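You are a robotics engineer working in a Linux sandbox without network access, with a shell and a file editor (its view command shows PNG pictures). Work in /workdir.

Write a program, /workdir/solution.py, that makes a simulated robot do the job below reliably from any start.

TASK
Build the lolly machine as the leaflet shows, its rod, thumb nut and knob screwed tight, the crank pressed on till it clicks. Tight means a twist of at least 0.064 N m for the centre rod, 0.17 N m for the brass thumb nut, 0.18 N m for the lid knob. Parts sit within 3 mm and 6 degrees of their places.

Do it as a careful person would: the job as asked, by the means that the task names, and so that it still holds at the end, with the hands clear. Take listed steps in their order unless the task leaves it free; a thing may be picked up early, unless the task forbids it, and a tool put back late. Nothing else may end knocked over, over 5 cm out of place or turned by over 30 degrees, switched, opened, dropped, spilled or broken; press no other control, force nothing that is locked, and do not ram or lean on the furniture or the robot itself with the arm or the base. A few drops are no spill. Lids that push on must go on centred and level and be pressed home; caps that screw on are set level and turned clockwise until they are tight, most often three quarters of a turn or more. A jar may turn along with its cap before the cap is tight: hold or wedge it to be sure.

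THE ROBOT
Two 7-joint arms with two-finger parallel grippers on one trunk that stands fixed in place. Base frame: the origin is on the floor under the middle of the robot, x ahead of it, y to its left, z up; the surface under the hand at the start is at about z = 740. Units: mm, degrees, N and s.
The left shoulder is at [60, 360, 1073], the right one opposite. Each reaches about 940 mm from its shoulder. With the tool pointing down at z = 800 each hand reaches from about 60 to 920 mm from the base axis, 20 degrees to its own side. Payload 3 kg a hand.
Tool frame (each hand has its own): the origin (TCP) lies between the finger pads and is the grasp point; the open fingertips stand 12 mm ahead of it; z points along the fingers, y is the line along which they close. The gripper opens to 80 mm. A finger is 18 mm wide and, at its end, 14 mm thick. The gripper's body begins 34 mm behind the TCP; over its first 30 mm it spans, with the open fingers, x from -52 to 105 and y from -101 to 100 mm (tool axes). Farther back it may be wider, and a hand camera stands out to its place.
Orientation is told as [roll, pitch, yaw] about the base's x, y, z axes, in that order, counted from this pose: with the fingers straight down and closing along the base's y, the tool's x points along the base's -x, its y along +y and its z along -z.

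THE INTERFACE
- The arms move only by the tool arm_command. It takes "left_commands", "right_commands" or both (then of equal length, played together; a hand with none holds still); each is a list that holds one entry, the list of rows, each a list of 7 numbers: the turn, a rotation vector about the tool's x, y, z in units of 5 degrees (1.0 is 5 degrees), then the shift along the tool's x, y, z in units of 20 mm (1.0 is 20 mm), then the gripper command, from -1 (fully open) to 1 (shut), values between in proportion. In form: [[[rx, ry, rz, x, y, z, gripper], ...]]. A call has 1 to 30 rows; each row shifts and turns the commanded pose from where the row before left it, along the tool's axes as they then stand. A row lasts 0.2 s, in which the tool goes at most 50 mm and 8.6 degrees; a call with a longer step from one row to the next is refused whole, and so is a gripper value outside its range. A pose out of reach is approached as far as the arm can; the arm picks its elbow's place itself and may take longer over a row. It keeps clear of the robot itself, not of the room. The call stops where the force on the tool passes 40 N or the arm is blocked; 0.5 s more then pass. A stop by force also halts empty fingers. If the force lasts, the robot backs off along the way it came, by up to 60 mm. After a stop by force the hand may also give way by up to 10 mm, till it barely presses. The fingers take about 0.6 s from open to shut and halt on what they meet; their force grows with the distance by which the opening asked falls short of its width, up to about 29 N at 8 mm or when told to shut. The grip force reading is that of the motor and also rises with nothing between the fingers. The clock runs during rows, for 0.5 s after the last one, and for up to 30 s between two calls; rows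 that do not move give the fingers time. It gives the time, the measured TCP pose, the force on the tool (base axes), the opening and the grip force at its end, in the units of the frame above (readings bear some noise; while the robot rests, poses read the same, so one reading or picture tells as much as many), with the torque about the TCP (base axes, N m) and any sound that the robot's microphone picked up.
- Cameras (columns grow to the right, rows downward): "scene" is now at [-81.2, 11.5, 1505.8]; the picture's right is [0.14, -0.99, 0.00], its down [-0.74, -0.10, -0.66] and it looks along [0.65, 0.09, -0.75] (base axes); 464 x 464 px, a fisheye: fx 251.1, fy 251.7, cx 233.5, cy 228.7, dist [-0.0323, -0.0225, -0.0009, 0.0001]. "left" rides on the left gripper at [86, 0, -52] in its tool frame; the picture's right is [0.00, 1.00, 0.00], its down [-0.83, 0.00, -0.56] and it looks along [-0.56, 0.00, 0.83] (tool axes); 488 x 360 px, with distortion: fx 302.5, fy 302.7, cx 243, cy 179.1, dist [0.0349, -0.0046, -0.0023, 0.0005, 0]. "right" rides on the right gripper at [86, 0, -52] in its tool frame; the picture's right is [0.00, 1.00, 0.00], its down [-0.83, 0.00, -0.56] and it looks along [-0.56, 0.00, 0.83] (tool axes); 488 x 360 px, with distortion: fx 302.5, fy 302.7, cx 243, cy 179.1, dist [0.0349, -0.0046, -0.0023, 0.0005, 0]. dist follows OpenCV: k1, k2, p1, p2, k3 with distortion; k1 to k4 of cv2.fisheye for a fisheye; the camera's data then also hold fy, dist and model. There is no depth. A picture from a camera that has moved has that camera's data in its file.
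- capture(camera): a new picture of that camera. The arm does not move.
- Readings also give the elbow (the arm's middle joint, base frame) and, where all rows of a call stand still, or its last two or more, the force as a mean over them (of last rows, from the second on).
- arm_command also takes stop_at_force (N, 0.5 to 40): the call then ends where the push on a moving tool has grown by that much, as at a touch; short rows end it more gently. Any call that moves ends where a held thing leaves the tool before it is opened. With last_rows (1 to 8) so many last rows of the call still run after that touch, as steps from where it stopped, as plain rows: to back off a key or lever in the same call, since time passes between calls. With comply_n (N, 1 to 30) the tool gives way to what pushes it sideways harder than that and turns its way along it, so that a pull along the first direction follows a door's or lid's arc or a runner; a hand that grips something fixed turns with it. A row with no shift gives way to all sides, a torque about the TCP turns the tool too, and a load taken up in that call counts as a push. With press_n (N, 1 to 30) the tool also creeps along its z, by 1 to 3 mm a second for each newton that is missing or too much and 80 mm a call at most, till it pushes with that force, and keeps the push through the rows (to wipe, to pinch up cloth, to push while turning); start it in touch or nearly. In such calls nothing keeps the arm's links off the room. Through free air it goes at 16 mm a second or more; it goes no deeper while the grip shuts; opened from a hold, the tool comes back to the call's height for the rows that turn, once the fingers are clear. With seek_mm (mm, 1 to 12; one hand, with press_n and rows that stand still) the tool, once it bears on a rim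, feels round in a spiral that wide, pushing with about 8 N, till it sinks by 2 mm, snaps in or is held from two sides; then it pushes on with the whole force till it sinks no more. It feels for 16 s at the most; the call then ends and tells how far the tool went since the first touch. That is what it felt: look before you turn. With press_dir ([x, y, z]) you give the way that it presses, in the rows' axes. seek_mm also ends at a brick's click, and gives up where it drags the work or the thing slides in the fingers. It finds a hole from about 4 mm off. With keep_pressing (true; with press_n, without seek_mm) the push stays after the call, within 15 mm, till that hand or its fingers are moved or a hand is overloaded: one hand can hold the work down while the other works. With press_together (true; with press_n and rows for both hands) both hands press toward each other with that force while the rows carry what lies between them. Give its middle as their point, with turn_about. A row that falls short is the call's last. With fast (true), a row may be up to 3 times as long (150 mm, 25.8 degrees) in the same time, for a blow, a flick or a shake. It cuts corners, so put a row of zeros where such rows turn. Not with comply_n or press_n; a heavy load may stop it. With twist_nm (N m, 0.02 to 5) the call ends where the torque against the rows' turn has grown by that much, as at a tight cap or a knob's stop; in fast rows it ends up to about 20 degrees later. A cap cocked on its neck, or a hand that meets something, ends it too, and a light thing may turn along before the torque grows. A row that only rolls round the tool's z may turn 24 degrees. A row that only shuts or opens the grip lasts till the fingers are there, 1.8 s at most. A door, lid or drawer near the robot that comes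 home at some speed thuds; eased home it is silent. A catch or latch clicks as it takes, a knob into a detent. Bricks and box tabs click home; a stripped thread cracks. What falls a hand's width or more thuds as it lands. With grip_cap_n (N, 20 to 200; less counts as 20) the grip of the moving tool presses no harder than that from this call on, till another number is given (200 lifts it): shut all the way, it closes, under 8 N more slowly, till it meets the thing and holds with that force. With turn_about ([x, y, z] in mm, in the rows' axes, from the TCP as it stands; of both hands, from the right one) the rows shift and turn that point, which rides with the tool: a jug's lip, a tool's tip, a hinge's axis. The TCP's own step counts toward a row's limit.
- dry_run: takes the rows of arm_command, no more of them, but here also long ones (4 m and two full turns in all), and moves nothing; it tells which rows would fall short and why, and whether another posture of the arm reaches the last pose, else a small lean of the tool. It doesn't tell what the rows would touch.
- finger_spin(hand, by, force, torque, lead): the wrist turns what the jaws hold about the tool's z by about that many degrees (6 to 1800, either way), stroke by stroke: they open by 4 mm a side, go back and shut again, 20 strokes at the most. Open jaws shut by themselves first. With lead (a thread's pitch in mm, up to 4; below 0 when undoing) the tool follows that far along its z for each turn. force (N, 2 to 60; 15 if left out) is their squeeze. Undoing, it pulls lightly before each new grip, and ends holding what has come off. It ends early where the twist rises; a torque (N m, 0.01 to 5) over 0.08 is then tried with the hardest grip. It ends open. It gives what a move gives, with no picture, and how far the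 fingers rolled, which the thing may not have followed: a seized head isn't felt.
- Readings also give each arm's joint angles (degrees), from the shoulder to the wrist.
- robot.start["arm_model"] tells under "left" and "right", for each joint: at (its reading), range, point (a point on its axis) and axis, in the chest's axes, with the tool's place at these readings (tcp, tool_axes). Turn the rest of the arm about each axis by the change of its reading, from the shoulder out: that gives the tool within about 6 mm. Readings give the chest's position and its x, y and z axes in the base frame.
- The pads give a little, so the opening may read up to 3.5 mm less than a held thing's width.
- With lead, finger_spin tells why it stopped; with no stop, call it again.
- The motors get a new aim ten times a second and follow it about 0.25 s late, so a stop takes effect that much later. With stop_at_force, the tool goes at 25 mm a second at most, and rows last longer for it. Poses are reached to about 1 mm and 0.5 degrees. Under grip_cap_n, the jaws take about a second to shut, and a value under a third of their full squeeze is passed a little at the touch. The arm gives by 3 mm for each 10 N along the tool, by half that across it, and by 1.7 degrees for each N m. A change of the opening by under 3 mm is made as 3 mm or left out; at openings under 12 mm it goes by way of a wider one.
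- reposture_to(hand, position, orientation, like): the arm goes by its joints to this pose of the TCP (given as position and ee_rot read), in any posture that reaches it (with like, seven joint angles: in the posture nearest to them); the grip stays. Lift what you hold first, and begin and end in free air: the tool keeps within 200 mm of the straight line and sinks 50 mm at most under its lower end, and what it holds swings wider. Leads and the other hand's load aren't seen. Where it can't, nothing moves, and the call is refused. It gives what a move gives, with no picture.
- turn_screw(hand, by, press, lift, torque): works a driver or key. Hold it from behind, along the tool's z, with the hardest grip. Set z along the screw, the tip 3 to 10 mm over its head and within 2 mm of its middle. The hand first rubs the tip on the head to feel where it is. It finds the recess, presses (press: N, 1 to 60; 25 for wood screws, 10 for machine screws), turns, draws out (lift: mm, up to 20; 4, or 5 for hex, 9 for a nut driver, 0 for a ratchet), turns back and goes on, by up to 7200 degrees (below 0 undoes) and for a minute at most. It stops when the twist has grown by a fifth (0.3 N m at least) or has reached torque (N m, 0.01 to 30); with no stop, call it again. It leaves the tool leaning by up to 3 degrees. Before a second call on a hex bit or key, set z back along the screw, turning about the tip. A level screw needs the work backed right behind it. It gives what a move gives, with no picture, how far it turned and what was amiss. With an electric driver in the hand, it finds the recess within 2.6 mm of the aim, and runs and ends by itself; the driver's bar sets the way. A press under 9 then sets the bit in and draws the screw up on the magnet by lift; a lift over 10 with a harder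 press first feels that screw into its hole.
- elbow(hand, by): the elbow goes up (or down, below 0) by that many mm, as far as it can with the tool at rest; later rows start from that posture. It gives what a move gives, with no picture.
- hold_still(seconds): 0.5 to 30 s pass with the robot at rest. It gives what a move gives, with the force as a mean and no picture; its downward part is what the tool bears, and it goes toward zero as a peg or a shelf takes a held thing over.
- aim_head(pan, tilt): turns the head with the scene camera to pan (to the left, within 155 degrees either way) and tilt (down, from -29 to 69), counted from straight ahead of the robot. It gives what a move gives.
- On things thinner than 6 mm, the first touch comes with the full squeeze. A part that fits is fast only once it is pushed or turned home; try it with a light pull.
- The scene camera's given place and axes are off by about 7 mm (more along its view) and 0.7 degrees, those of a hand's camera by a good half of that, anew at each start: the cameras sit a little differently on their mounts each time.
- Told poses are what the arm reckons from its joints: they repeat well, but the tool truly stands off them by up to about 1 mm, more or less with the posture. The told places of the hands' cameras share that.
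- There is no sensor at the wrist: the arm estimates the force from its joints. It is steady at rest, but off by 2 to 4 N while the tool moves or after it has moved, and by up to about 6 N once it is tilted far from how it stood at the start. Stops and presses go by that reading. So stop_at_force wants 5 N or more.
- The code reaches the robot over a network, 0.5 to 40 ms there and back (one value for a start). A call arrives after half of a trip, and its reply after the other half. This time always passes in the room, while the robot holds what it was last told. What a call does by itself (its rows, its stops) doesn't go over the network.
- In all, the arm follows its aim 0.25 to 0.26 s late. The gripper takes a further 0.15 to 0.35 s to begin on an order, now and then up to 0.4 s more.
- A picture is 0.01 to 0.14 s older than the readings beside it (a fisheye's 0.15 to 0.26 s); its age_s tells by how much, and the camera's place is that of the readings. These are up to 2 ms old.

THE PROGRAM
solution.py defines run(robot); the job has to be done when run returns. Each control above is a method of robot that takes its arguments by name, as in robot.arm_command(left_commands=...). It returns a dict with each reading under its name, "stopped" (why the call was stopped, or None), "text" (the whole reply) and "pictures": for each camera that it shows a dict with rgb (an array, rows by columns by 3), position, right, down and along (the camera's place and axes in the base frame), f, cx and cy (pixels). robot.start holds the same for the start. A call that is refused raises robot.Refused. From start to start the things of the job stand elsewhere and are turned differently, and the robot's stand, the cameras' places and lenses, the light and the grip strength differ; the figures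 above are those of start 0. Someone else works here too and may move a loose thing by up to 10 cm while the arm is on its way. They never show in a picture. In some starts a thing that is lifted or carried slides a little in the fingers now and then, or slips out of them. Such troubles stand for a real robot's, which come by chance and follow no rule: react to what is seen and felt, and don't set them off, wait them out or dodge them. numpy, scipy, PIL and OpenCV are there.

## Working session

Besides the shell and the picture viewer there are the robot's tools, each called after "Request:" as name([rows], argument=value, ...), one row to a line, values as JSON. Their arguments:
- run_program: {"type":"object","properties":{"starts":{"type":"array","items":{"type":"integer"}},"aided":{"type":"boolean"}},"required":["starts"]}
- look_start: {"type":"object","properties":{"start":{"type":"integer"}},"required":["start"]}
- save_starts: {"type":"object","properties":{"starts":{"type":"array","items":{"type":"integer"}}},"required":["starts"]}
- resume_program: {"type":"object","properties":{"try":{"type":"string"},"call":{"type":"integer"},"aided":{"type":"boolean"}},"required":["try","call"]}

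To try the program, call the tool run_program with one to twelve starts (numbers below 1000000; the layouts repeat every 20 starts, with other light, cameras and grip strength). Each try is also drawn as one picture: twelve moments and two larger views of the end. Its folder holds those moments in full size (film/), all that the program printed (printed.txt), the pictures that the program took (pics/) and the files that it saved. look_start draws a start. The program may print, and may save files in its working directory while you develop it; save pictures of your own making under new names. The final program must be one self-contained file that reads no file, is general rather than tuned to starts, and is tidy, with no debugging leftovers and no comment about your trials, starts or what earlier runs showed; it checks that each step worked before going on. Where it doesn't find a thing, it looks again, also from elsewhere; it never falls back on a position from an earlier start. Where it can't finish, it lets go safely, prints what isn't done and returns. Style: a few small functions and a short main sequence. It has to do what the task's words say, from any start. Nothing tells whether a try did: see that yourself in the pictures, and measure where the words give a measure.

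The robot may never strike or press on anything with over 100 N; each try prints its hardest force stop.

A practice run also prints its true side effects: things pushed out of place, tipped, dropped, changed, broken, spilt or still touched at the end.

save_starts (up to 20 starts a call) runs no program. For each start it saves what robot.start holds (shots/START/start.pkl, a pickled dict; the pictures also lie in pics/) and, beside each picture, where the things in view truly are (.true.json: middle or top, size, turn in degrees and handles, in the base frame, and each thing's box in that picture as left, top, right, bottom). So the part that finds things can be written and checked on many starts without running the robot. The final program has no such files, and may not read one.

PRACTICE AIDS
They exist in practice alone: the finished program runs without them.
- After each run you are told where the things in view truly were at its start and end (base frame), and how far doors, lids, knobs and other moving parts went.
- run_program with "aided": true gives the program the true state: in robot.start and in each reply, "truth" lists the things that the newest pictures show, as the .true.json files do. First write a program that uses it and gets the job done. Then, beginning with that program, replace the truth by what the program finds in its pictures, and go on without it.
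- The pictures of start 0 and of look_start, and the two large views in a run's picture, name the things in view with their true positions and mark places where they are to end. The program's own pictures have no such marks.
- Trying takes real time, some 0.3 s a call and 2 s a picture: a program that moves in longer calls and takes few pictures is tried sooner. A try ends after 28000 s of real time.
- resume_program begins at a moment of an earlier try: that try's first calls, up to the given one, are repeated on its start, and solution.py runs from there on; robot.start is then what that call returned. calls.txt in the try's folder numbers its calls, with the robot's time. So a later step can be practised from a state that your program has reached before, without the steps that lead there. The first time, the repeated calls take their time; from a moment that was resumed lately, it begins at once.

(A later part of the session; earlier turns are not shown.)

```bash
cd /workdir && ./lr 046_start155 540 860 170
```

```text
[540 950s] measure crank d088 [ 0.13 -0.04 -0.01  0.   -0.04 -0.16] 0.48 0.4
[545 955s] gripped crank  39.1 40 [-1.2  0.6  0.4]
[547 956s] load crank d089 [ 0.1  -0.12 -0.   -0.07  0.08  0.14] 0.5 0.66 39.1 
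[550 962s]    > arm_command heard: thud
[551 962s] DROP crank [515.3  -60.01 156.26]
[551 962s] TROUBLE the crank slipped out of the fingers  [506.32 -75.43 895.38]
[552 962s] NOW crank [463.0, -94.0, 756.0] 41.0 104 @ 552
[556 967s] machine  d090 [ 0.26 -0.7  -0.1 ] 0.59
[560 971s] search crank d091 0.53
[564 974s] search crank d092 0.63
[578 997s] closer crank d093 0.58 -0.75 [ 0.08  0.29 -0.95] [463.72 -94.07 754.55]
[578 997s] closer crank d094 0.58 -0.75 [ 0.08  0.29 -0.95] [463.72 -94.07 754.55]
[578 997s] closer crank d095 0.58 -0.75 [ 0.08  0.29 -0.95] [463.72 -94.07 754.55]
[578 997s] site   0.0 [665. -90.] -135.0 15.69 55.98 [   0.    0.  119.   -0.   -0. -160.]
[585 1042s] measure body d096 [-0.23  0.68 -0.    0.    0.   -0.  ] 0.52 0.51
[589 1046s] measure body d097 [ 0.22 -0.14  0.07  0.    0.   -0.13] 0.51 0.53
[595 1052s] gripped body  5.3 6 [-0.8  0.5  2.6]
[597 1053s] load body d098 [ 0.   -0.41 -0.02  0.16  0.18  0.09] 0.55 0.54 5.3 
[598 1054s]    > arm_command stopped in row 3 (right hand): the held thing left the tool; the commanded pose is now the measured one
[598 1054s] TROUBLE the body slipped out of the fingers  [ 538.12 -131.67  760.27]
[599 1054s] NOW body [524.0, -129.0, 798.0] -75.0 0 @ 599
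[600 1055s]    > arm_command stopped in row 1 (right hand): the held thing left the tool; the commanded pose is now the measured one
[600 1055s] held up   [ 60.85   2.79 -82.87  -0.08  -0.11 -16.6 ] [ 37.5  13.6 -11.8 131.4   4.6  35.3 -91.1]
[604 1059s] search body d099 1.2
[606 1065s] drift right  [ -6.9 -37.2 -33.4 153.3 -22.2  61.   -3.3]
[607 1067s] drift right  [-40.5 -31.3  -1.2 154.2  -0.4  57.2 -21.4]
[621 1086s] closer body d100 0.62 0.71 [0. 0. 1.] [ 522.91 -128.97  798.06]
[621 1086s] closer body d101 0.62 0.71 [0. 0. 1.] [ 522.91 -128.97  798.06]
[621 1086s] closer body d102 0.62 0.71 [0. 0. 1.] [ 522.91 -128.97  798.06]
[621 1086s] site   0.0 [665. -90.] -135.0 15.69 55.98 [   0.    0.  119.   -0.   -0. -160.]
[625 1103s] measure body d103 [0.23 0.39 0.06 0.   0.   0.14] 0.53 0.53
[629 1108s] measure body d104 [ 0.45 -0.1   0.15  0.    0.   -0.21] 0.52 0.55
[635 1114s] gripped body  5.3 6 [0.4 0.9 0.7]
[637 1115s] load body d105 [ 0.2  -0.12 -0.01  0.13  0.1   0.  ] 0.6 0.59 5.3 
[639 1117s]    > arm_command stopped in row 1 (right hand): the held thing left the tool; the commanded pose is now the measured one
[639 1117s] TROUBLE the body slipped out of the fingers  [ 550.39 -122.73  762.36]
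[640 1117s] NOW body [527.0, -131.0, 798.0] -69.0 0 @ 640
[644 1121s] machine  d106 [ 0.2   0.15 -0.65] 0.08
[648 1124s] search body d107 1.23
[664 1150s] closer body d108 0.59 0.69 [0. 0. 1.] [ 526.34 -130.64  798.06]
[664 1150s] closer body d109 0.59 0.69 [0. 0. 1.] [ 526.34 -130.64  798.06]
[664 1150s] closer body d110 0.59 0.69 [0. 0. 1.] [ 526.34 -130.64  798.06]
[664 1150s] site   0.0 [650. -90.] -135.0 15.69 54.44 [   0.    0.  119.   -0.   -0. -160.]
[668 1166s] measure body d111 [0.53 0.52 0.05 0.   0.   0.15] 0.53 0.53
[672 1170s] measure body d112 [ 0.19 -0.13  0.1   0.    0.   -0.12] 0.54 0.57
[678 1176s] gripped body  5.3 6 [0.3 0.4 0.4]
[680 1177s] load body d113 [ 0.26  0.18  0.02  0.12  0.09 -0.09] 0.59 0.6 5.3 
[682 1179s]    > arm_command stopped in row 1 (right hand): the held thing left the tool; the commanded pose is now the measured one
[682 1179s] TROUBLE the body slipped out of the fingers  [ 551.38 -121.6   762.83]
[683 1179s] NOW body [533.0, -124.0, 798.0] -60.0 0 @ 683
[687 1183s] machine  d114 [-0.4   0.65 -0.05] 0.09
[691 1186s] search body d115 1.14
[703 1207s] drift left  [ -5.1 -37.9 -35.  153.1 -23.7  61.5  -2.3]
[704 1209s] drift left  [-40.3 -31.5  -1.3 154.3  -0.6  57.  -21.3]
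[708 1214s] closer body d116 0.6 0.68 [0. 0. 1.] [ 532.67 -123.78  798.06]
[708 1214s] closer body d117 0.6 0.68 [0. 0. 1.] [ 532.67 -123.78  798.06]
[708 1214s] closer body d118 0.6 0.68 [0. 0. 1.] [ 532.67 -123.78  798.06]
[708 1214s] site   0.0 [650. -90.] -135.0 15.69 54.44 [   0.    0.  119.   -0.   -0. -160.]
[712 1231s] measure body d119 [ 0.52  0.06  0.08  0.    0.   -0.13] 0.55 0.55
[716 1235s] measure body d120 [ 0.37  0.07  0.09  0.    0.   -0.15] 0.55 0.57
[719 1239s] gripped body  5.3 6 [0.  0.1 2.1]
[721 1240s] load body d121 [ 0.03 -0.15 -0.01  0.16  0.09  0.08] 0.59 0.59 5.3 
[722 1242s]    > arm_command stopped in row 3 (right hand): the held thing left the tool; the commanded pose is now the measured one
[722 1242s] TROUBLE the body slipped out of the fingers  [ 556.1  -110.63  760.02]
[723 1242s] NOW body [541.0, -117.0, 798.0] -51.0 0 @ 723
[724 1243s]    > arm_command stopped in row 1 (right hand): the held thing left the tool; the commanded pose is now the measured one
[724 1243s] held up   [ 63.    36.32 -83.57   0.     0.    10.1 ] [  47.3   17.9  -20.5  126.1   10.2   37.5 -120.5]
[728 1247s] search body d122 1.15
[730 1253s] drift right  [ -3.8 -38.4 -36.2 153.  -24.6  61.9  -1.8]
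[731 1255s] drift right  [-40.3 -31.5  -1.4 154.3  -0.6  57.  -21.3]
[745 1274s] closer body d123 0.59 0.66 [0. 0. 1.] [ 541.01 -116.51  798.07]
[745 1274s] closer body d124 0.59 0.66 [0. 0. 1.] [ 541.01 -116.51  798.07]
[745 1274s] closer body d125 0.59 0.66 [0. 0. 1.] [ 541.01 -116.51  798.07]
[745 1274s] site   0.0 [665. -75.] -135.0 15.69 56.7 [   0.    0.  119.   -0.   -0. -160.]
[749 1291s] measure body d126 [ 0.62 -0.1   0.09  0.    0.   -0.19] 0.52 0.52
[753 1296s] measure body d127 [ 0.03  0.12  0.04  0.    0.   -0.01] 0.53 0.54
[759 1301s] gripped body  5.3 6 [0.8 0.7 0.4]
[761 1302s] load body d128 [0.27 0.17 0.09 0.08 0.16 0.  ] 0.59 0.6 5.3 
[763 1304s]    > arm_command stopped in row 1 (right hand): the held thing left the tool; the commanded pose is now the measured one
[763 1304s] TROUBLE the body slipped out of the fingers  [ 562.9  -100.23  762.7 ]
[764 1304s] NOW body [548.0, -109.0, 798.0] -45.0 0 @ 764
[768 1308s] machine  d129 [ 0.91  0.49 -0.42] 0.11
[772 1312s] search body d130 1.24
[788 1337s] closer body d131 0.59 0.7 [0. 0. 1.] [ 547.66 -108.3   797.98]
[788 1337s] closer body d132 0.59 0.7 [0. 0. 1.] [ 547.66 -108.3   797.98]
[788 1337s] closer body d133 0.59 0.7 [0. 0. 1.] [ 547.66 -108.3   797.98]
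[788 1337s] site   0.0 [665. -75.] -135.0 15.69 56.7 [   0.    0.  119.   -0.   -0. -160.]
[792 1354s] measure body d134 [ 0.23  0.04  0.09  0.    0.   -0.08] 0.52 0.52
[796 1359s] measure body d135 [ 0.04 -0.17  0.1   0.    0.    0.  ] 0.51 0.53
[802 1365s] gripped body  5.3 6 [-0.6 -0.1  0.6]
[804 1366s] load body d136 [-0.21  0.25  0.07  0.08  0.12 -0.13] 0.59 0.59 5.3 
[806 1368s]    > arm_command stopped in row 1 (right hand): the held thing left the tool; the commanded pose is now the measured one
[806 1368s] TROUBLE the body slipped out of the fingers  [567.93 -88.96 762.75]
[807 1368s] NOW body [554.0, -104.0, 798.0] -40.0 0 @ 807
[811 1372s] machine  d137 [ 2.19  1.02 -2.27] 0.15
[815 1375s] search body d138 1.26
[817 1381s] drift right  [ -8.  -36.8 -32.3 153.4 -21.8  60.7  -3.7]
[818 1383s] drift right  [-40.4 -31.5  -1.2 154.3  -0.8  57.1 -20.9]
[828 1398s] drift left  [ -4.7 -38.4 -35.4 153.5 -24.4  61.2  -1.5]
[829 1399s] drift left  [-40.3 -31.3  -1.4 154.2  -0.6  57.1 -21.2]
[833 1404s] closer body d139 0.65 0.7 [0. 0. 1.] [ 553.21 -103.93  798.09]
[833 1404s] closer body d140 0.65 0.7 [0. 0. 1.] [ 553.21 -103.93  798.09]
[833 1404s] closer body d141 0.65 0.7 [0. 0. 1.] [ 553.21 -103.93  798.09]
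[833 1404s] site   0.0 [635. -15.] -135.0 15.69 56.91 [   0.    0.  119.   -0.   -0. -160.]
[837 1419s] measure body d142 [ 0.96  0.2   0.07  0.    0.   -0.17] 0.5 0.5
[841 1423s] measure body d143 [-0.1   0.09  0.04  0.    0.    0.03] 0.52 0.53
[847 1429s] gripped body  5.3 6 [-0.6 -0.6  0.4]
[849 1430s] load body d144 [ 0.   -0.22 -0.02 -0.04  0.1   0.04] 0.56 0.56 5.3 
[851 1433s]    > arm_command stopped in row 4 (right hand): the held thing left the tool; the commanded pose is now the measured one
[851 1433s] TROUBLE the body slipped out of the fingers  [576.54 -79.55 791.89]
[852 1433s] NOW body [568.0, -88.0, 798.0] -34.0 0 @ 852
[852 1433s] RESULT FAILED crank dev limit
```

```bash
cd /workdir && cat src/e_arm.py src/f_hand.py; cat dev/h.py; cat dev/m1.py
```

```text
# ---------------------------------------------------------------- arm geometry

def hand_spheres(opening):
    """The gripper's bulk as (x, y, z, radius) in the tool frame."""
    y = opening / 2
    half = [(0, y + 7, 3, 10), (0, y + 15, -12, 11), (0, y + 19, -28, 12), (0, 16, -58, 23), (0, 48, -58, 23),
            (0, 80, -58, 23), (0, 25, -85, 32), (0, 72, -82, 31), (0, 50, -135, 36), (0, 84, -138, 33)]
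    middle = [(-36, 0, -66, 25), (95, 0, -68, 21), (62, 0, -84, 18), (0, 0, -140, 50), (0, 0, -195, 55), (0, 0, -255, 55)]
    return np.array(half + [(a, -b, c, r) for a, b, c, r in half] + middle, float)


def hand_corners(opening):
    """The points of the gripper and wrist that would meet the table first, in the tool frame."""
    quarter = np.array([(9, opening / 2 + 12, 12), (20, 104, -35), (32, 104, -100), (70, 90, -205)])
    return np.array([(-54, y, -47) for y in (-20, 20)] + [(98, y, -50) for y in (-16, 16)]
                    + [corner * (x, y, 1) for corner in quarter for x in (-1, 1) for y in (-1, 1)])


class Arm:
    """The kinematics of one arm; its methods take many postures or poses at once."""

    def __init__(self, side, start):
        model, chest = start['arm_model'][side], np.array(start['chest position'])
        self.at, self.range = np.array(model['at']), np.array(model['range'])
        self.pivots, self.axes = np.array(model['point']) + chest, unit(np.array(model['axis']))
        self.tool = shift(*(model['tcp'] + chest))
        self.tool[:3, :3] = np.transpose(model['tool_axes'])
        self.outward = np.sign(self.pivots[0, 1])
        self.rest = tool(330, 600 * self.outward, TABLE + 300, 20 * self.outward)
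        self.rest_joints = self.postures([self.rest])[0][0]
        self.rest_bulk = self.spheres(self.rest_joints[None], 80)[0]

    def links(self, joints):
        """How each link has moved from the model's posture."""
        steps = np.tile(np.eye(4), (len(joints), 7, 1, 1))
        turns = ((joints - self.at)[..., None] * self.axes).reshape(-1, 3)
        steps[..., :3, :3] = Rotation.from_rotvec(turns, degrees=True).as_matrix().reshape(-1, 7, 3, 3)
        steps[..., :3, 3] = self.pivots - np.einsum('nkij,kj->nki', steps[..., :3, :3], self.pivots)
        return np.stack(list(itertools.accumulate(np.moveaxis(steps, 1, 0), np.matmul)), 1)

    def postures(self, poses, near=None):
        """Joint angles for tool poses, elbow up or near a posture, and the degrees left to the joints' limits."""
        poses = np.array(poses)
        joints = np.zeros((len(poses), 7)) + ([0, 20, 0, 115, 0, 45, 0] if near is None else near)
        if near is None:
            wrist = poses[:, :3, 3] - 205 * poses[:, :3, 2] - self.pivots[0]
            bearing = np.degrees(np.arctan2(wrist[:, 1], wrist[:, 0]))
            yaw = np.degrees(np.arctan2(-poses[:, 0, 1], poses[:, 1, 1]))
            joints[:, 0], joints[:, 6] = -self.outward * bearing, self.outward * (yaw - bearing)
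        for _ in range(14):
            links = self.links(joints)
            tool = links[:, -1] @ self.tool
            miss = np.c_[(poses - tool)[:, :3, 3] / 300,
                         Rotation.from_matrix(poses[:, :3, :3] @ tool[:, :3, :3].transpose(0, 2, 1)).as_rotvec()]
            axes = np.einsum('nkij,kj->nki', links[..., :3, :3], self.axes)
            pivots = np.einsum('nkij,kj->nki', links[..., :3, :3], self.pivots) + links[..., :3, 3]
            slopes = np.concatenate([np.cross(axes, tool[:, None, :3, 3] - pivots) / 300, axes], -1)
            eased = slopes * np.array([1, 1, 0.15, 1, 1, 1, 1])[:, None]
            step = eased @ np.linalg.solve(slopes.transpose(0, 2, 1) @ eased + 0.002 * np.eye(6), miss[..., None])
            joints += np.degrees(step[..., 0]) / np.maximum(2 * abs(step).max(1), 1)
        if near is None:
            joints = self.range.mean(1) + wrap(joints - self.range.mean(1))
        slack = np.minimum(joints - self.range[:, 0], self.range[:, 1] - joints).min(1)
        return joints, np.where(abs(miss).max(1) < 0.005, np.minimum(slack, joints[:, 3] - 35), -99)

    def spheres(self, joints, opening, load=()):
        """The bulk of forearm, hand and load as (x, y, z, radius) in the base frame."""
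        elbow, wrist, inward = self.pivots[3], self.pivots[5], -self.outward * self.axes[5]
        forearm = np.array([(*(wrist + along * (elbow - wrist) + aside * inward), radius) for along, aside, radius in
                            [(0, 0, 62), (0, 70, 58), (0.3, 55, 62), (0.6, 0, 100), (1, 0, 120)]])
        knuckle = np.array([(*(wrist + carry(self.tool, (0, 0, -205))) / 2, 60)])
        links = self.links(joints)
        groups = [(links[:, -1] @ self.tool, np.array([*hand_spheres(opening), *load])),
                  (links[:, 5], knuckle), (links[:, 4], forearm)]
        return np.concatenate([moved_spheres(poses, local) for poses, local in groups], 1)


def moved_spheres(poses, spheres):
    centres = np.einsum('nij,kj->nki', poses[:, :3, :3], spheres[:, :3]) + poses[:, None, :3, 3]
    return np.concatenate([centres, np.broadcast_to(spheres[:, 3:], (*centres.shape[:2], 1))], -1)


# ---------------------------------------------------------------- moving a hand

class Trouble(Exception):
    """A step did not go as it should."""


class Slip(Trouble):
    """A part has left the fingers."""

    def __init__(self, name, pose):
        super().__init__(f'the {name} slipped out of the fingers')
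        self.name, self.pose = name, pose


class Hand(Arm):
    """One arm with its gripper and camera, and its latest readings."""

    def __init__(self, robot, side):
        super().__init__(side, robot.start)
        self.robot, self.side = robot, side
        self.read(robot.start)
        self.opening, self.load, self.held, self.origin = 80, None, None, None
        picture = robot.start['pictures'][side]
        camera = shift(*picture['position'])
        camera[:3, :3] = Rotation.from_matrix(np.transpose([picture[k] for k in ('right', 'down', 'along')])).as_matrix()
        self.mount = inv(self.pose) @ camera

    def read(self, reply):
        position, angles, self.joints, self.force, self.torque, self.width = (
            np.array(reply[f'{self.side}_{key}'], float)
            for key in ('position', 'ee_rot', 'joint angles', 'contact_force', 'wrist_torque', 'width'))
        self.pose = shift(*position) @ turn(z=angles[2]) @ turn(y=angles[1]) @ turn(x=angles[0]) @ DOWN
        self.text, self.stopped = reply['text'], reply['stopped']

    def call(self, control, **arguments):
        try:
            self.read(getattr(self.robot, control)(**arguments))
        except self.robot.Refused as refusal:
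            raise Trouble(f'the robot refused a move: {refusal}') from refusal
        if self.load and (self.width < 1 or 'left the tool' in self.text):
            name, self.load = self.load, None
            raise Slip(name, self.pose @ self.held)

    def play(self, steps, **options):
        """Plays steps (three shifts and three turns each, in the tool's axes) until the robot stops them."""
        rows = [[*map(float, (*step[3:] / 5, *step[:3] / 20, 1 - self.opening / 40))] for step in steps]
        for first in range(0, len(rows), 30):
            self.call('arm_command', **{f'{self.side}_commands': [rows[first:first + 30]]}, **options)
            if self.stopped:
                break
        return self.stopped

    def move(self, *poses, speed=240.0, **options):
        """Goes through the poses, easing in and out, at up to `speed` mm a second. Tells why it stopped, if it did."""
        path = [self.pose, *poses]
        legs = np.linalg.norm([as_six(inv(a) @ b).reshape(2, 3) for a, b in itertools.pairwise(path)], axis=2)
        marks = np.r_[0, np.cumsum((legs / (speed / 5, min(speed / 12, 8.3))).max(1) + 1e-4)]
        count = np.arange(1, int(marks[-1] + min(marks[-1], speed / 100) + 1) + 1)
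        pace = np.minimum(np.minimum(count, count[::-1]), 1 + speed / 100)
        stations = between(path, marks, np.r_[0, np.cumsum(pace)] * marks[-1] / pace.sum())
        return self.play([as_six(inv(a) @ b) for a, b in itertools.pairwise(stations)], **options)

    def stay(self, rows=2, **options):
        return self.play(np.zeros((rows, 6)), **options)

    def miss(self, pose):
        """How far the tool is from a pose, in mm and degrees."""
        return np.linalg.norm(as_six(inv(self.pose) @ pose))

    def reach(self, *poses, speed=240.0):
        """Goes through free air."""
        if self.move(*poses, speed=speed) or self.miss(poses[-1]) > 8 and (self.stay(4) or self.miss(poses[-1]) > 8):
            debug('held up', '', None, None, as_six(inv(self.pose) @ poses[-1]), self.joints)
            raise Trouble(f'the {self.side} hand was held up: {self.stopped or "out of reach"}')

    def settle(self, pose, speed=100.0):
        """Goes through free air and takes out what is left of the error."""
        for _ in range(4):
            self.reach(pose, speed=speed)
            if self.miss(pose) < 0.4:
                break

    def grip(self, opening):
        self.opening = opening
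        self.stay(1)

    def drifted(self):
        """Whether the elbow has wandered far from the place that plans assume for it."""
        elbows = self.links(np.array([self.joints, self.postures([self.pose])[0][0]]))[:, 2] @ (*self.pivots[3], 1)
        return np.linalg.norm(elbows[0] - elbows[1]) > 110

    def load_spheres(self):
        if not self.load:
            return []
        return [(*point, 4) for point in carry(self.held, SHAPES[self.load].spread_points)]

    def bulk(self):
        return self.spheres(self.joints[None], self.width, self.load_spheres())[0]

    def fingers(self):
        return [turn(z=angle) @ shift(y=self.width / 2) for angle in (0, 180)]

    def look(self):
        self.stay(1)
        picture = self.robot.capture(camera=self.side)['pictures'][self.side]
        return View(picture, self.pose @ self.mount, [(FINGER, self.pose @ finger) for finger in self.fingers()])

    def route(self, goal, height):
        """Poses and postures on the way across at a height, from over the hand to over the goal; None if out of reach."""
        rise, fall = (np.linspace(pose, shift(z=max(height - pose[2, 3], 0)) @ pose, 5) for pose in (self.pose, goal))
        rising, rise_slack = self.postures(rise, self.joints)
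        falling, fall_slack = self.postures(fall, self.postures([goal])[0][0])
        joints = np.linspace(rising[-1], falling[-1], 26)
        poses = self.links(joints)[:, -1] @ self.tool
        poses[:, 2, 3] = np.linspace(rise[-1, 2, 3], fall[-1, 2, 3], 26)
        poses[[0, -1]] = rise[-1], fall[-1]
        return (poses, self.postures(poses, joints)[0]) if min(*rise_slack[1:], *fall_slack) > -5 else None


import pickle,time,os,glob
np.set_printoptions(suppress=True,precision=2,linewidth=200)
NAMES={'lolly machine body':'body','catch dish':'dish','chute plate':'chute','coin mechanism':'coin','crank handle':'crank','centre rod':'rod','feed bowl':'bowl','portion rotor':'rotor','rotor guard':'guard','globe seat':'seat','clear globe':'globe','globe top plate':'plate','brass thumb nut':'nut','domed lid':'lid','lid knob':'knob','timber parts holder':'holder','lolly machine leaflet':'leaflet'}
DEV=dict(n=0,calls=0,clock=0,truth={},log=open('log.txt','a',buffering=1))
def fmt(v): return str(round(float(v),2)) if isinstance(v,(float,np.floating)) else str(v)
def say(*a): print('[%d %.0fs]'%(DEV['calls'],DEV['clock']),*map(fmt,a),file=DEV['log'])
def debug(what,name,view,items,*info):
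    tag=''
    if view is not None:
        DEV['n']+=1; tag='d%03d'%DEV['n']; os.makedirs('dbg',exist_ok=True)
        pickle.dump(dict(pic=dict(rgb=view.rgb,f=view.focal[0],fy=view.focal[1],cx=view.centre[0],cy=view.centre[1],dist=view.dist),camera=view.camera,items=items,what=what,
            blockers=[('finger' if s is FINGER else ([k for k in SHAPES if SHAPES[k] is s]+['body'])[0],p) for s,p in view.blockers],truth=dict(DEV['truth'])),open('dbg/'+tag+'.pkl','wb'))
    say(what,name,tag,*info)
    if what=='TROUBLE':
        DEV['spy'].capture(camera='scene'); DEV['troubles']=DEV.get('troubles',0)+1
        for n in SHAPES:
            if ' '+n in name and n in DEV['truth']: t=DEV['truth'][n]; say('NOW',n,t['centre'],t['yaw'],t['tilt'],'@',t['call'])
        if DEV['troubles']>9: raise Stuck('dev limit')
class Spy:
    def __init__(s,robot): s.r=robot; s.start=robot.start; s.Refused=robot.Refused
    def __getattr__(s,k):
        def f(**a):
            rep=getattr(s.r,k)(**a); DEV['calls']+=1; DEV['clock']=rep.get('clock',DEV['clock'])
            for t in rep.get('truth') or []: DEV['truth'][NAMES.get(t['name'])]={**t,'call':DEV['calls']}
            extra=[l for l in rep['text'].split('\n') if not l.startswith(('left_','right_','chest','head','clock','left joints','right joints','stops so far'))]
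            if extra and k!='capture': say('   >',k,' | '.join(extra).replace('the force on the tool changed by as much as was asked; the commanded pose now lies on the row\'s line, as far along as the tool got','TOUCH'))
            return rep
        return f
def true_pose(t):
    n=NAMES[t['name']]; c=t['centre']; b=shift(*c)@turn(z=t['yaw'])
    if n=='body': return on_table(*c[:2],t['yaw'])@shift(0,27)
    if n=='chute': return shift(*c[:2],751.7)@turn(z=t['yaw'])@turn(x=16)@shift(0,9,-14)
    if n=='coin': return shift(*c[:2],770.5)@turn(z=t['yaw'])@turn(x=t['tilt']-90)@shift(0,10,-23)
    if n=='crank': return b@turn(x=14)@shift(0,11,0)
    if n=='rod': return shift(*c[:2],746)
    return on_table(*c[:2],t['yaw'])
def tell(bench,*names):
    for n in names:
        t=DEV['truth'].get(n)
        if t: say('TRUTH',n,carry(inv(bench.places['body']),t['centre']),'yaw',wrap(t['yaw']-yaw_of(bench.places['body'])),'tilt',t['tilt'],np.array(t['foot_top_z'])-740,'@',t['call'])
def begin(robot,state=None):
    robot=DEV['spy']=Spy(robot)
    if state:
        S=pickle.load(open(glob.glob('/workdir/runs/'+state.replace('#',os.getcwd().split('start')[-1]))[0],'rb')); robot.start={**S['start'],**{k:v for k,v in robot.start.items() if k not in('pictures','arm_model')}}; DEV['start']=S['start']
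        bench=Bench(robot); bench.__dict__.update(S['bench']); DEV['calls']=S['calls']
        for h,d in zip(bench.hands,S['hands']): h.__dict__.update(d)
        return bench
    DEV['start']=robot.start; bench=Bench(robot)
    find_things(bench); save(bench,'survey')
    k=int(os.getcwd().split('start')[-1])%20
    for n,t in pickle.load(open('/workdir/tmp/layouts.pkl','rb'))[k].items():
        e=as_six(inv(true_pose(t))@bench.places[n])
        if np.linalg.norm(e[:3])>2.5 or n in KEYED and abs(e[5])>3: say('SURVEY OFF',n,e)
    return bench
def save(bench,tag):
    bench.hands[0].call('hold_still',seconds=0.5)
    pickle.dump(dict(start=DEV['start'],bench={k:v for k,v in bench.__dict__.items() if k!='hands'},calls=DEV['calls'],hands=[{k:h.__dict__[k] for k in('mount','opening','load','held','origin')} for h in bench.hands]),open(tag+'.pkl','wb'))
    say('SAVED',tag)
def snap(hand,what='snap',items=()):
    debug(what,'',hand.look(),list(items))

def run(robot):
    bench=begin(robot,STATE)
    try:
        if not STATE or 'survey' in STATE: persist(bench,place_body,'body'); tell(bench,'body'); save(bench,'body')
        for name in SEATS:
            if name not in bench.built: persist(bench,install,name); tell(bench,'body',name); save(bench,name)
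        for h in bench.hands: bench.park(h)
        say('DONE')
    except Exception as t:
        import traceback
        say('FAILED',t if isinstance(t,(Trouble,Stuck)) else traceback.format_exc()); save(bench,'trouble')
        for h in bench.hands: snap(h)
        bench.hands[0].robot.capture(camera='scene'); tell(bench,[n for n in SEATS if n not in bench.built][0])
    robot.aim_head(pan=120,tilt=-20)
STATE=None
```

```bash
cd /workdir && for f in runs/04[2-6]*/log.txt; do awk -v f=$f '/RESULT|SAVED/{last=$0} / site /{print f, $0, "|", last} /set down body|body slipped/{print "      ", $0}' $f | cut -c1-190; done | grep -v 'start155' | grep -A1 -v -e 'SAVED survey' -e '^   ' | head -60
```

```text
runs/044_start150/log.txt [45 0s] site   18.56 [695. 165.] -180.0 20.46 56.17 [   0.    0.  119.   -0.   -0. -160.] | 
runs/044_start150/log.txt [68 161s] site   18.56 [695. 165.] -180.0 28.93 54.35 [  0.     0.   121.   -24.38  29.06  77.33] | 
       [93 221s] set down body  [ 0.6  -0.2   1.37 -0.1  -0.03  0.07] [-0.9  0.2 -8.3]
runs/044_start150/log.txt [99 228s] site   -6.44 | 
runs/046_start152/log.txt [67 92s] site   64.27 [605.  75.] -150.0 49.48 52.51 [  0.   0. 119.   0.   0. 160.] | [67 92s] SAVED survey
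--
runs/046_start153/log.txt [908 1474s] site   1914.0 | [760 1237s] SAVED crank
runs/046_start153/log.txt [1096 1821s] site   1914.0 | [760 1237s] SAVED crank
runs/046_start153/log.txt [1161 1931s] site   240.63 | [760 1237s] SAVED crank
       [598 1054s] TROUBLE the body slipped out of the fingers  [ 538.12 -131.67  760.27]
--
runs/046_start156/log.txt [1225 2202s] site   2431.99 | [1188 2159s] SAVED seat
runs/046_start156/log.txt [1242 2246s] site   2431.99 | [1188 2159s] SAVED seat
runs/046_start156/log.txt [1259 2291s] site   2431.99 | [1188 2159s] SAVED seat
runs/046_start156/log.txt [1276 2337s] site   2431.99 | [1188 2159s] SAVED seat
runs/046_start156/log.txt [1293 2382s] site   2431.99 | [1188 2159s] SAVED seat
runs/046_start156/log.txt [1310 2426s] site   2431.99 | [1188 2159s] SAVED seat
runs/046_start156/log.txt [1327 2472s] site   2431.99 | [1188 2159s] SAVED seat
runs/046_start157/log.txt [63 84s] site   -25.0 | [63 84s] SAVED survey
--
runs/046_start159/log.txt [713 1148s] site   807.0 | [462 732s] SAVED crank
runs/046_start159/log.txt [788 1294s] site   807.0 | [462 732s] SAVED crank
runs/046_start159/log.txt [855 1436s] site   807.0 | [462 732s] SAVED crank
runs/046_start159/log.txt [920 1570s] site   807.0 | [462 732s] SAVED crank
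runs/046_start159/log.txt [997 1714s] site   807.0 | [462 732s] SAVED crank
runs/046_start159/log.txt [1067 1866s] site   807.0 | [462 732s] SAVED crank
runs/046_start160/log.txt [45 60s] site   31.61 [560.  75.] -75.0 48.45 56.02 [   0.    0.  119.   -0.   -0. -160.] | [45 60s] SAVED survey
--
runs/046_start160/log.txt [250 355s] site   64.99 [695. 135.] -15.0 47.26 57.3 [  0.   0. 119.   0.   0. -20.] | [170 231s] SAVED chute
       [275 415s] set down body  [ 1.07  0.32  0.47  0.11 -0.19 -0.18] [ 1.5 -1.1 -0.5]
--
runs/046_start163/log.txt [1740 3320s] site   2067.0 [680. -75.] -150.0 15.69 56.95 [  0.   0. 119.   0.   0. 160.] | [1654 3197s] SAVED lid
       [1757 3367s] TROUBLE the body slipped out of the fingers  [518.65 -86.78 790.68]
runs/046_start163/log.txt [1782 3400s] site   2067.0 [680. -75.] -150.0 15.69 56.95 [  0.   0. 119.   0.   0. 160.] | [1654 3197s] SAVED lid
       [1805 3456s] set down body  [ 0.65 -0.21  0.73 -0.09 -0.39 -0.04] [  0.2   2.9 -13.6]
runs/046_start163/log.txt [1831 3493s] site   617.99 | [1654 3197s] SAVED lid
runs/046_start163/log.txt [1867 3578s] site   718.34 | [1654 3197s] SAVED lid
runs/046_start163/log.txt [1905 3661s] site   1166.39 | [1654 3197s] SAVED lid
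runs/046_start163/log.txt [1946 3744s] site   498.76 [ 500. -105.] -15.0 15.69 53.5 [  0.   0. 119.   0.   0. -20.] | [1654 3197s] SAVED lid
       [1971 3809s] TROUBLE the body slipped out of the fingers  [ 501.47 -106.99  749.14]
runs/046_start163/log.txt [1992 3848s] site   1857.13 | [1654 3197s] SAVED lid
runs/046_start164/log.txt [63 83s] site   8.49 [ 635. -225.] -165.0 57.4 48.59 [   0.    0.  119.   -0.   -0. -160.] | [63 83s] SAVED survey
--
runs/046_start164/log.txt [663 1013s] site   1914.0 | [582 891s] SAVED crank
runs/046_start165/log.txt [45 58s] site   0.13 [650. -30.] -45.0 55.6 57.58 [   0.    0.  119.   -0.   -0. -160.] | [45 58s] SAVED survey
--
runs/046_start166/log.txt [988 1609s] site   1914.0 | [715 1165s] SAVED crank
runs/046_start166/log.txt [1050 1724s] site   1914.0 | [715 1165s] SAVED crank
runs/046_start166/log.txt [1210 2000s] site   1469.83 | [715 1165s] SAVED crank
```

```bash
cd /workdir && ./sm 046; cat src/c_parts.py
```

```text
046_start152 lid dish 
   ok chute [224-455] move*4, something is in the way of the chute
046_start153 coin 
   ok crank [677-759] left hand was held up: out of reach*3 
   FAIL rod [782-1175] move*6, rod is not where it was*3, rod lies so that no hand can take it*2, left hand was held up: out of reach, body is nowhere to be seen 
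   FAIL rotor [nodrop 1177-1186] left hand finds no clear way, body is nowhere to be seen*7 
   FAIL seat [nodrop 1188-1197] left hand finds no clear way, body is nowhere to be seen*7 
   FAIL globe [nodrop 1197-1207] left hand finds no clear way, body is nowhere to be seen*7 
   FAIL nut [nodrop 1209-1218] left hand finds no clear way, body is nowhere to be seen*7 
   FAIL knob [nodrop 1220-1229] left hand finds no clear way, body is nowhere to be seen*7
046_start155 
   ok coin [166-528] move*4 
   FAIL crank [551-852] 
046_start156 seat bowl chute dish 
   FAIL coin [282-1012] move*14, coin does not stay upright, knob is not where it was*6 
   FAIL globe [1208-1332] move*7, globe lies so that no hand can take it*7 
   FAIL lid [1355-1909] lid is nowhere to be seen*7 
   ok knob [1960-1984] knob is not where it was
046_start157 rotor crank chute dish 
   ok coin [326-722] move*5, something lies under the coin, coin is not where it was 
   FAIL knob [1347-1531] move*7, knob lies so that no hand can take it*6, something is in the way of the knob
046_start158 lid plate seat 
   ok globe [nodrop 616-686] globe is not where it was
046_start159 seat coin 
   FAIL rod [482-1074] move*8, rod did not stay where it was put, left hand finds no clear way*5, something is in the way of the rod 
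   FAIL rotor [1097-1569] rotor is nowhere to be seen*7 
   ok guard [1618-1639] guard is not where it was
046_start160 knob lid seat bowl 
   ok coin [190-475] move*3, 40N, right hand was held up: stopped in row 
   ok rod [603-950] rod is not where it was*2, move*4, something is in the way of the rod 
   FAIL nut [1298-1791] nut is nowhere to be seen*7
046_start163 
   ok chute [143-340] move*3 
   FAIL crank [441-931] crank is not where it was*7, move*6 
   FAIL rod [955-1644] move*5, rod is not where it was*5, rod is nowhere to be seen*2 
   FAIL knob [1717-1997] move*4, something is in the way of the knob*2, knob lies so that no hand can take it
046_start164 guard bowl coin chute dish 
   ok rod [604-824] move*2, rod lies so that no hand can take it
046_start165 
   ok bowl [368-468] bowl is not where it was
046_start166 lid chute 
   ok coin [257-609] move*5 
   ok rod [738-1344] move*8, rod is not where it was, rod lies so that no hand can take it*3 
   ok bowl [nodrop 1344-1434] bowl is not where it was 
   ok rotor [nodrop 1434-1504] rotor is not where it was 
   ok guard [nodrop 1504-1572] guard is not where it was 
   ok seat [nodrop 1572-1641] seat is not where it was
Counter({True: 40, False: 12})
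# ---------------------------------------------------------------- the kit
# Each part has its own frame as it sits in the machine: z up from its underside, the front toward -y.

def ring(*profile):
    return lathe(*profile, profile[0])


def forward(solid, height=0.0):
    """Lays a solid of revolution so that its axis points to the front."""
    return carry(shift(z=height) @ turn(x=90), solid)


def body_solids():
    half = [(23, -111), (28, -109), (32.3, -105), (57.3, -50.5), (57.3, 47.5), (54.3, 54.5), (47.3, 57.5)]
    foot = np.array(half + [(-x, y) for x, y in half[::-1]])
    rail = np.array([(29.8, -59.2), (29.8, -50.5), (25.8, -50.5), (25.8, -56.3), (21, -56.3), (21, -59.2)])
    return [loft((foot, 0), (foot, 7.7)),
            loft((squircle(51), 7.7), (squircle(43.2), 24.5), (squircle(39.8), 93), (squircle(33), 105)),
            box(-29.8, 29.8, -50.5, -38, 7.7, 81.8), box(-29.8, 29.8, -59.2, -50.5, 7.7, 26.5),
            *mirrored(loft((rail, 26.5), (rail, 81.8))),
            carry(shift(y=-86.3), ring((17.3, 7.7), (19.8, 7.7), (19.8, 13.4), (17.3, 13.4))),
            lathe((2.9, 105), (2.9, 116.4), (0, 116.4), sides=16)]


def globe_profile():
    angles = np.linspace(-1, 1, 13) * np.arccos(0.6)
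    return [(30, 0), *zip(50 * np.cos(angles), 50 + 50 * np.sin(angles)), (30, 100), (27.1, 100), (27.1, 91)]


def holder_solids():
    slot = [box(-29.8, 29.8, 5, 12.8, 7, 28), *mirrored(box(25.9, 29.8, -4.5, 5, 7, 28))]
    return [box(-120, 70, -24.8, 24.8, 0, 7.3), box(70, 120, -30, 30, 0, 35),
            *(solid + (x, 0, 0) for x in (-80, 10) for solid in slot)]


SHAPES = {
    'leaflet': Shape(loft((rectangle(-210, 210, -96, 96), 0), (rectangle(-210, 210, 50, 60), 265)), spacing=8),
    'holder': Shape(*holder_solids(), spacing=4),
    'body': Shape(*body_solids()),
    'dish': Shape(lathe((0, 0), (16, 0), (17, 10), (21, 17.4), (20, 17.4), (16, 10), (14.7, 1.9), (0, 1.9))),
    'chute': Shape(box(-25, 25, -2.3, 2.3, 0, 28), box(-13.9, 13.9, -19.5, -2.3, 22, 24),
                   *mirrored(box(11, 13.9, -19.5, -2.3, 5.6, 22)), rounding=0.5),
    'coin': Shape(box(-25, 25, -2.5, 2.5, 0, 46),
                  forward(lathe((14, 2.5), (14, 13.5), (4, 13.5), (4, 20.9), (0, 20.9)), 18), rounding=0.5),
    'crank': Shape(box(-19.4, 19.4, -22, -10.4, -4.5, 4.5),
                   forward(lathe((4, 10.4), (4, 0), (8.1, 0), (8.1, 10.4), (0, 10.4))), rounding=1.6),
    'rod': Shape(lathe((0, 0), (6, 0), (6, 126), (3.7, 126), (3.7, 184), (0, 184), sides=20)),
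    'bowl': Shape(ring((6.6, 0), (32.4, 0), (32.4, 32.5), (29, 32.5), (29, 4), (6.6, 4))),
    'rotor': Shape(ring((6.6, 0), (27.4, 0), (27.4, 10), (10.9, 10), (10.9, 20), (6.6, 20))),
    'guard': Shape(ring((6.6, 0), (27.4, 0), (27.4, 2.6), (10.9, 2.6), (10.9, 16.8), (6.6, 16.8))),
    'seat': Shape(ring((25.3, 0), (28.5, 0), (28.5, 5.5), (34, 5.5), (34, 15.5), (30.7, 15.5), (30.7, 9.2), (25.3, 9.2)), dark=True),
    'globe': Shape(lathe(*globe_profile())),
    'plate': Shape(ring((4.8, 0), (25.5, 0), (25.5, 6.2), (29.9, 6.2), (29.9, 8.9), (10.9, 8.9), (10.9, 16.9), (4.8, 16.9))),
    'nut': Shape(ring((4.2, 0), (11.7, 0), (11.7, 14.2), (4.2, 14.2))),
    'lid': Shape(ring((4.8, 0), (34, 0), (34, 11), (33.2, 16.5), (31, 21.3), (25, 26.2), (15, 30.1), (4.8, 32.2))),
    'knob': Shape(lathe((0, 0), (9.6, 0), (9.6, 6), (13.9, 6), (13.9, 18.9), (11.8, 21), (0, 21)), spacing=1, dark=True),
}
BARE, RED, BLUE, YELLOW, BLACK, WOOD, GREY, UNSEEN = range(8)
COLOURS = dict.fromkeys(SHAPES, GREY) | {'holder': WOOD, 'body': RED, 'bowl': RED, 'lid': RED, 'guard': BLUE, 'coin': YELLOW,
                                         'rotor': YELLOW, 'nut': YELLOW, 'seat': BLACK, 'knob': BLACK}
FINGER = Shape(box(-9.3, 9.6, -0.2, 15.5, -6.8, 10.5),
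               loft(*[(rectangle(-11.5, 11.5, 10, 29), z) for z in (-37, -22)], (rectangle(-9.5, 9.5, 7, 17), -6)), spacing=20)


def pad_edges(width):
    """The straight edges of both finger pads, in the tool frame."""
    lines = np.array([((9, 1.5, 9.4), (9, 8, 9.4)), ((9, 9.35, 8.4), (9, 9.43, -4.6)),
                      ((7.5, 7.97, -6.13), (-6, 7.97, -6.13)), ((-7.56, 1.5, -6.13), (-7.56, 7, -6.13))]) + (0, width / 2, 0)
    return Wire(*lines, *lines * (1, -1, 1))


SEATS = {'dish': shift(0, -86.3, 7.7), 'chute': shift(0, -53.3, 26.2), 'coin': shift(0, -53.3, 54.1),
         'crank': shift(0, -66.8, 71.7), 'rod': shift(z=105), 'bowl': shift(z=105), 'rotor': shift(z=109),
         'guard': shift(z=129), 'seat': shift(z=132.8), 'globe': shift(z=141.9), 'plate': shift(z=235.8),
         'nut': shift(z=252.8), 'lid': shift(z=239.8), 'knob': shift(z=272)}
SLOTS = {'coin': shift(10, 2.2, 7.6) @ turn(x=2), 'rod': shift(95, 0, 6)}
REVERSIBLE = ('crank', 'globe', 'nut')
KEYED = ('leaflet', 'holder', 'body', 'chute', 'coin', 'crank')

# The tool's pose in the part's frame, the width between the pads, how much wider they come down, and how their
# shutting turns the part.
Grip = collections.namedtuple('Grip', 'pose width play skew', defaults=[12, np.eye(4)])

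# How a part may be held to fit it. At the globe seat the inner finger has to come down over the ledge, not beside it.
GRIPS = {
    'dish': [Grip(tool(z=19, yaw=90, tilt=-22), 42)],
    'chute': [Grip(tool(0, 0, *pose), 50) for pose in ((27, 90, 0), (27, 90, 14), (28.5, -90, 20))],
    'coin': [Grip(tool(z=46.5), 5), *(Grip(tool(0, 0, 42, yaw, tilt), 50) for yaw, tilt in ((90, 20), (-90, 0)))],
    'crank': [Grip(tool(0, -16.5, 0, yaw, tilt) @ shift(z=-9), 40) for yaw, tilt in ((90, 0), (-90, 20))],
    'rod': [Grip(tool(z=166), 7.5)],
    'bowl': [Grip(tool(0, y, 28, tilt=45) @ shift(z=-5), 3.5) for y in (-30.2, 30.2)],
    'rotor': [Grip(tool(z=24, tilt=45) @ shift(z=-3), 22)],
    'guard': [Grip(tool(z=17, tilt=45) @ shift(z=-3), 22)],
    'seat': [Grip(tool(0, y, 22.7, tilt=45) @ shift(z=-3), 3, 6) for y in (-32.2, 32.2)],
    'globe': [Grip(tool(z=102, tilt=tilt) @ shift(z=-3), 60) for tilt in (40, -40)],
    'plate': [Grip(tool(z=z, tilt=tilt), 22) for z, tilt in ((22.5, 0), (24.5, -25), (24.5, 25))],
    'nut': [Grip(tool(z=14.5), 23)],
    'lid': [Grip(tool(z=z, tilt=tilt), 68) for z, tilt in ((15, 0), (16.5, -15), (16.5, 15))],
    'knob': [Grip(tool(z=17), 28)],
}


@functools.cache
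def machine_shape(*parts):
    return Shape(*SHAPES['body'].solids, *(carry(SEATS[name], solid) for name in parts for solid in SHAPES[name].solids))


# The room that the larger things take, as boxes (x, y, half width, half depth, top, its slope) in their frames.
BOXES = {'body': [(0, -4, 58, 62, 8), (0, -76, 48, 10, 8), (0, -98, 38, 13, 14), (0, 0, 45, 45, 117), (0, -52, 30, 8, 82)],
         'holder': [(0, 0, 120, 30, 35)],
         'leaflet': [(0, -30, 214, 156, 135, 61), (0, 73, 214, 27, 268)]}
```

```bash
cd /workdir && cat tmp/u8.py | head -40; OMP_NUM_THREADS=1 python3 - < tmp/u8.py | cut -c1-200 | tail -40
```

```text
import glob,re,collections,os
for f in sorted(glob.glob('/workdir/runs/%s*/log.txt'%os.environ.get('R','0[34]'))):
    t0=0;prev='';out=[]
    for l in open(f):
        m=re.match(r'\[(\d+) (\d+)s\] (.*)',l)
        if not m: continue
        t=int(m.group(2)); s=m.group(3)
        if s.startswith('gripped'): t0=t
        k=re.match(r'TROUBLE the (\w+) slipped.*\[(.*)\]',s)
        if k and not prev.startswith('DROP'): out.append('%s +%ds h%d'%(k.group(1),t-t0,float(k.group(2).split()[2])-740))
        if '>' not in s: prev=s
    if out: print(f.split('/')[-2][:3],f.split('/')[-2][-3:],*out,sep=' | ')
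034 | 107 | coin +1s h74
036 | 110 | chute +5s h172
037 | 110 | knob +5s h334
038 | 112 | coin +5s h113
038 | 114 | lid +3s h104
038 | 116 | knob +3s h188
038 | 117 | crank +2s h30
039 | 120 | knob +5s h36 | knob +4s h58
039 | 123 | body +5s h37
039 | 126 | rotor +4s h47
039 | 127 | chute +2s h20
042 | 128 | nut +5s h63
042 | 130 | globe +4s h71
042 | 135 | nut +3s h88
042 | 137 | crank +5s h45
043 | 144 | seat +4s h131
043 | 147 | dish +22s h22
043 | 161 | seat +4s h44
046 | 155 | coin +3s h46 | body +2s h20 | body +3s h22 | body +3s h22 | body +3s h20 | body +3s h22 | body +3s h22 | body +4s h51
046 | 158 | rotor +4s h111 | nut +4s h123
046 | 163 | chute +6s h85 | knob +2s h20 | body +3s h50 | knob +6s h64 | body +12s h9
046 | 166 | coin +5s h49 | seat +7s h37
```

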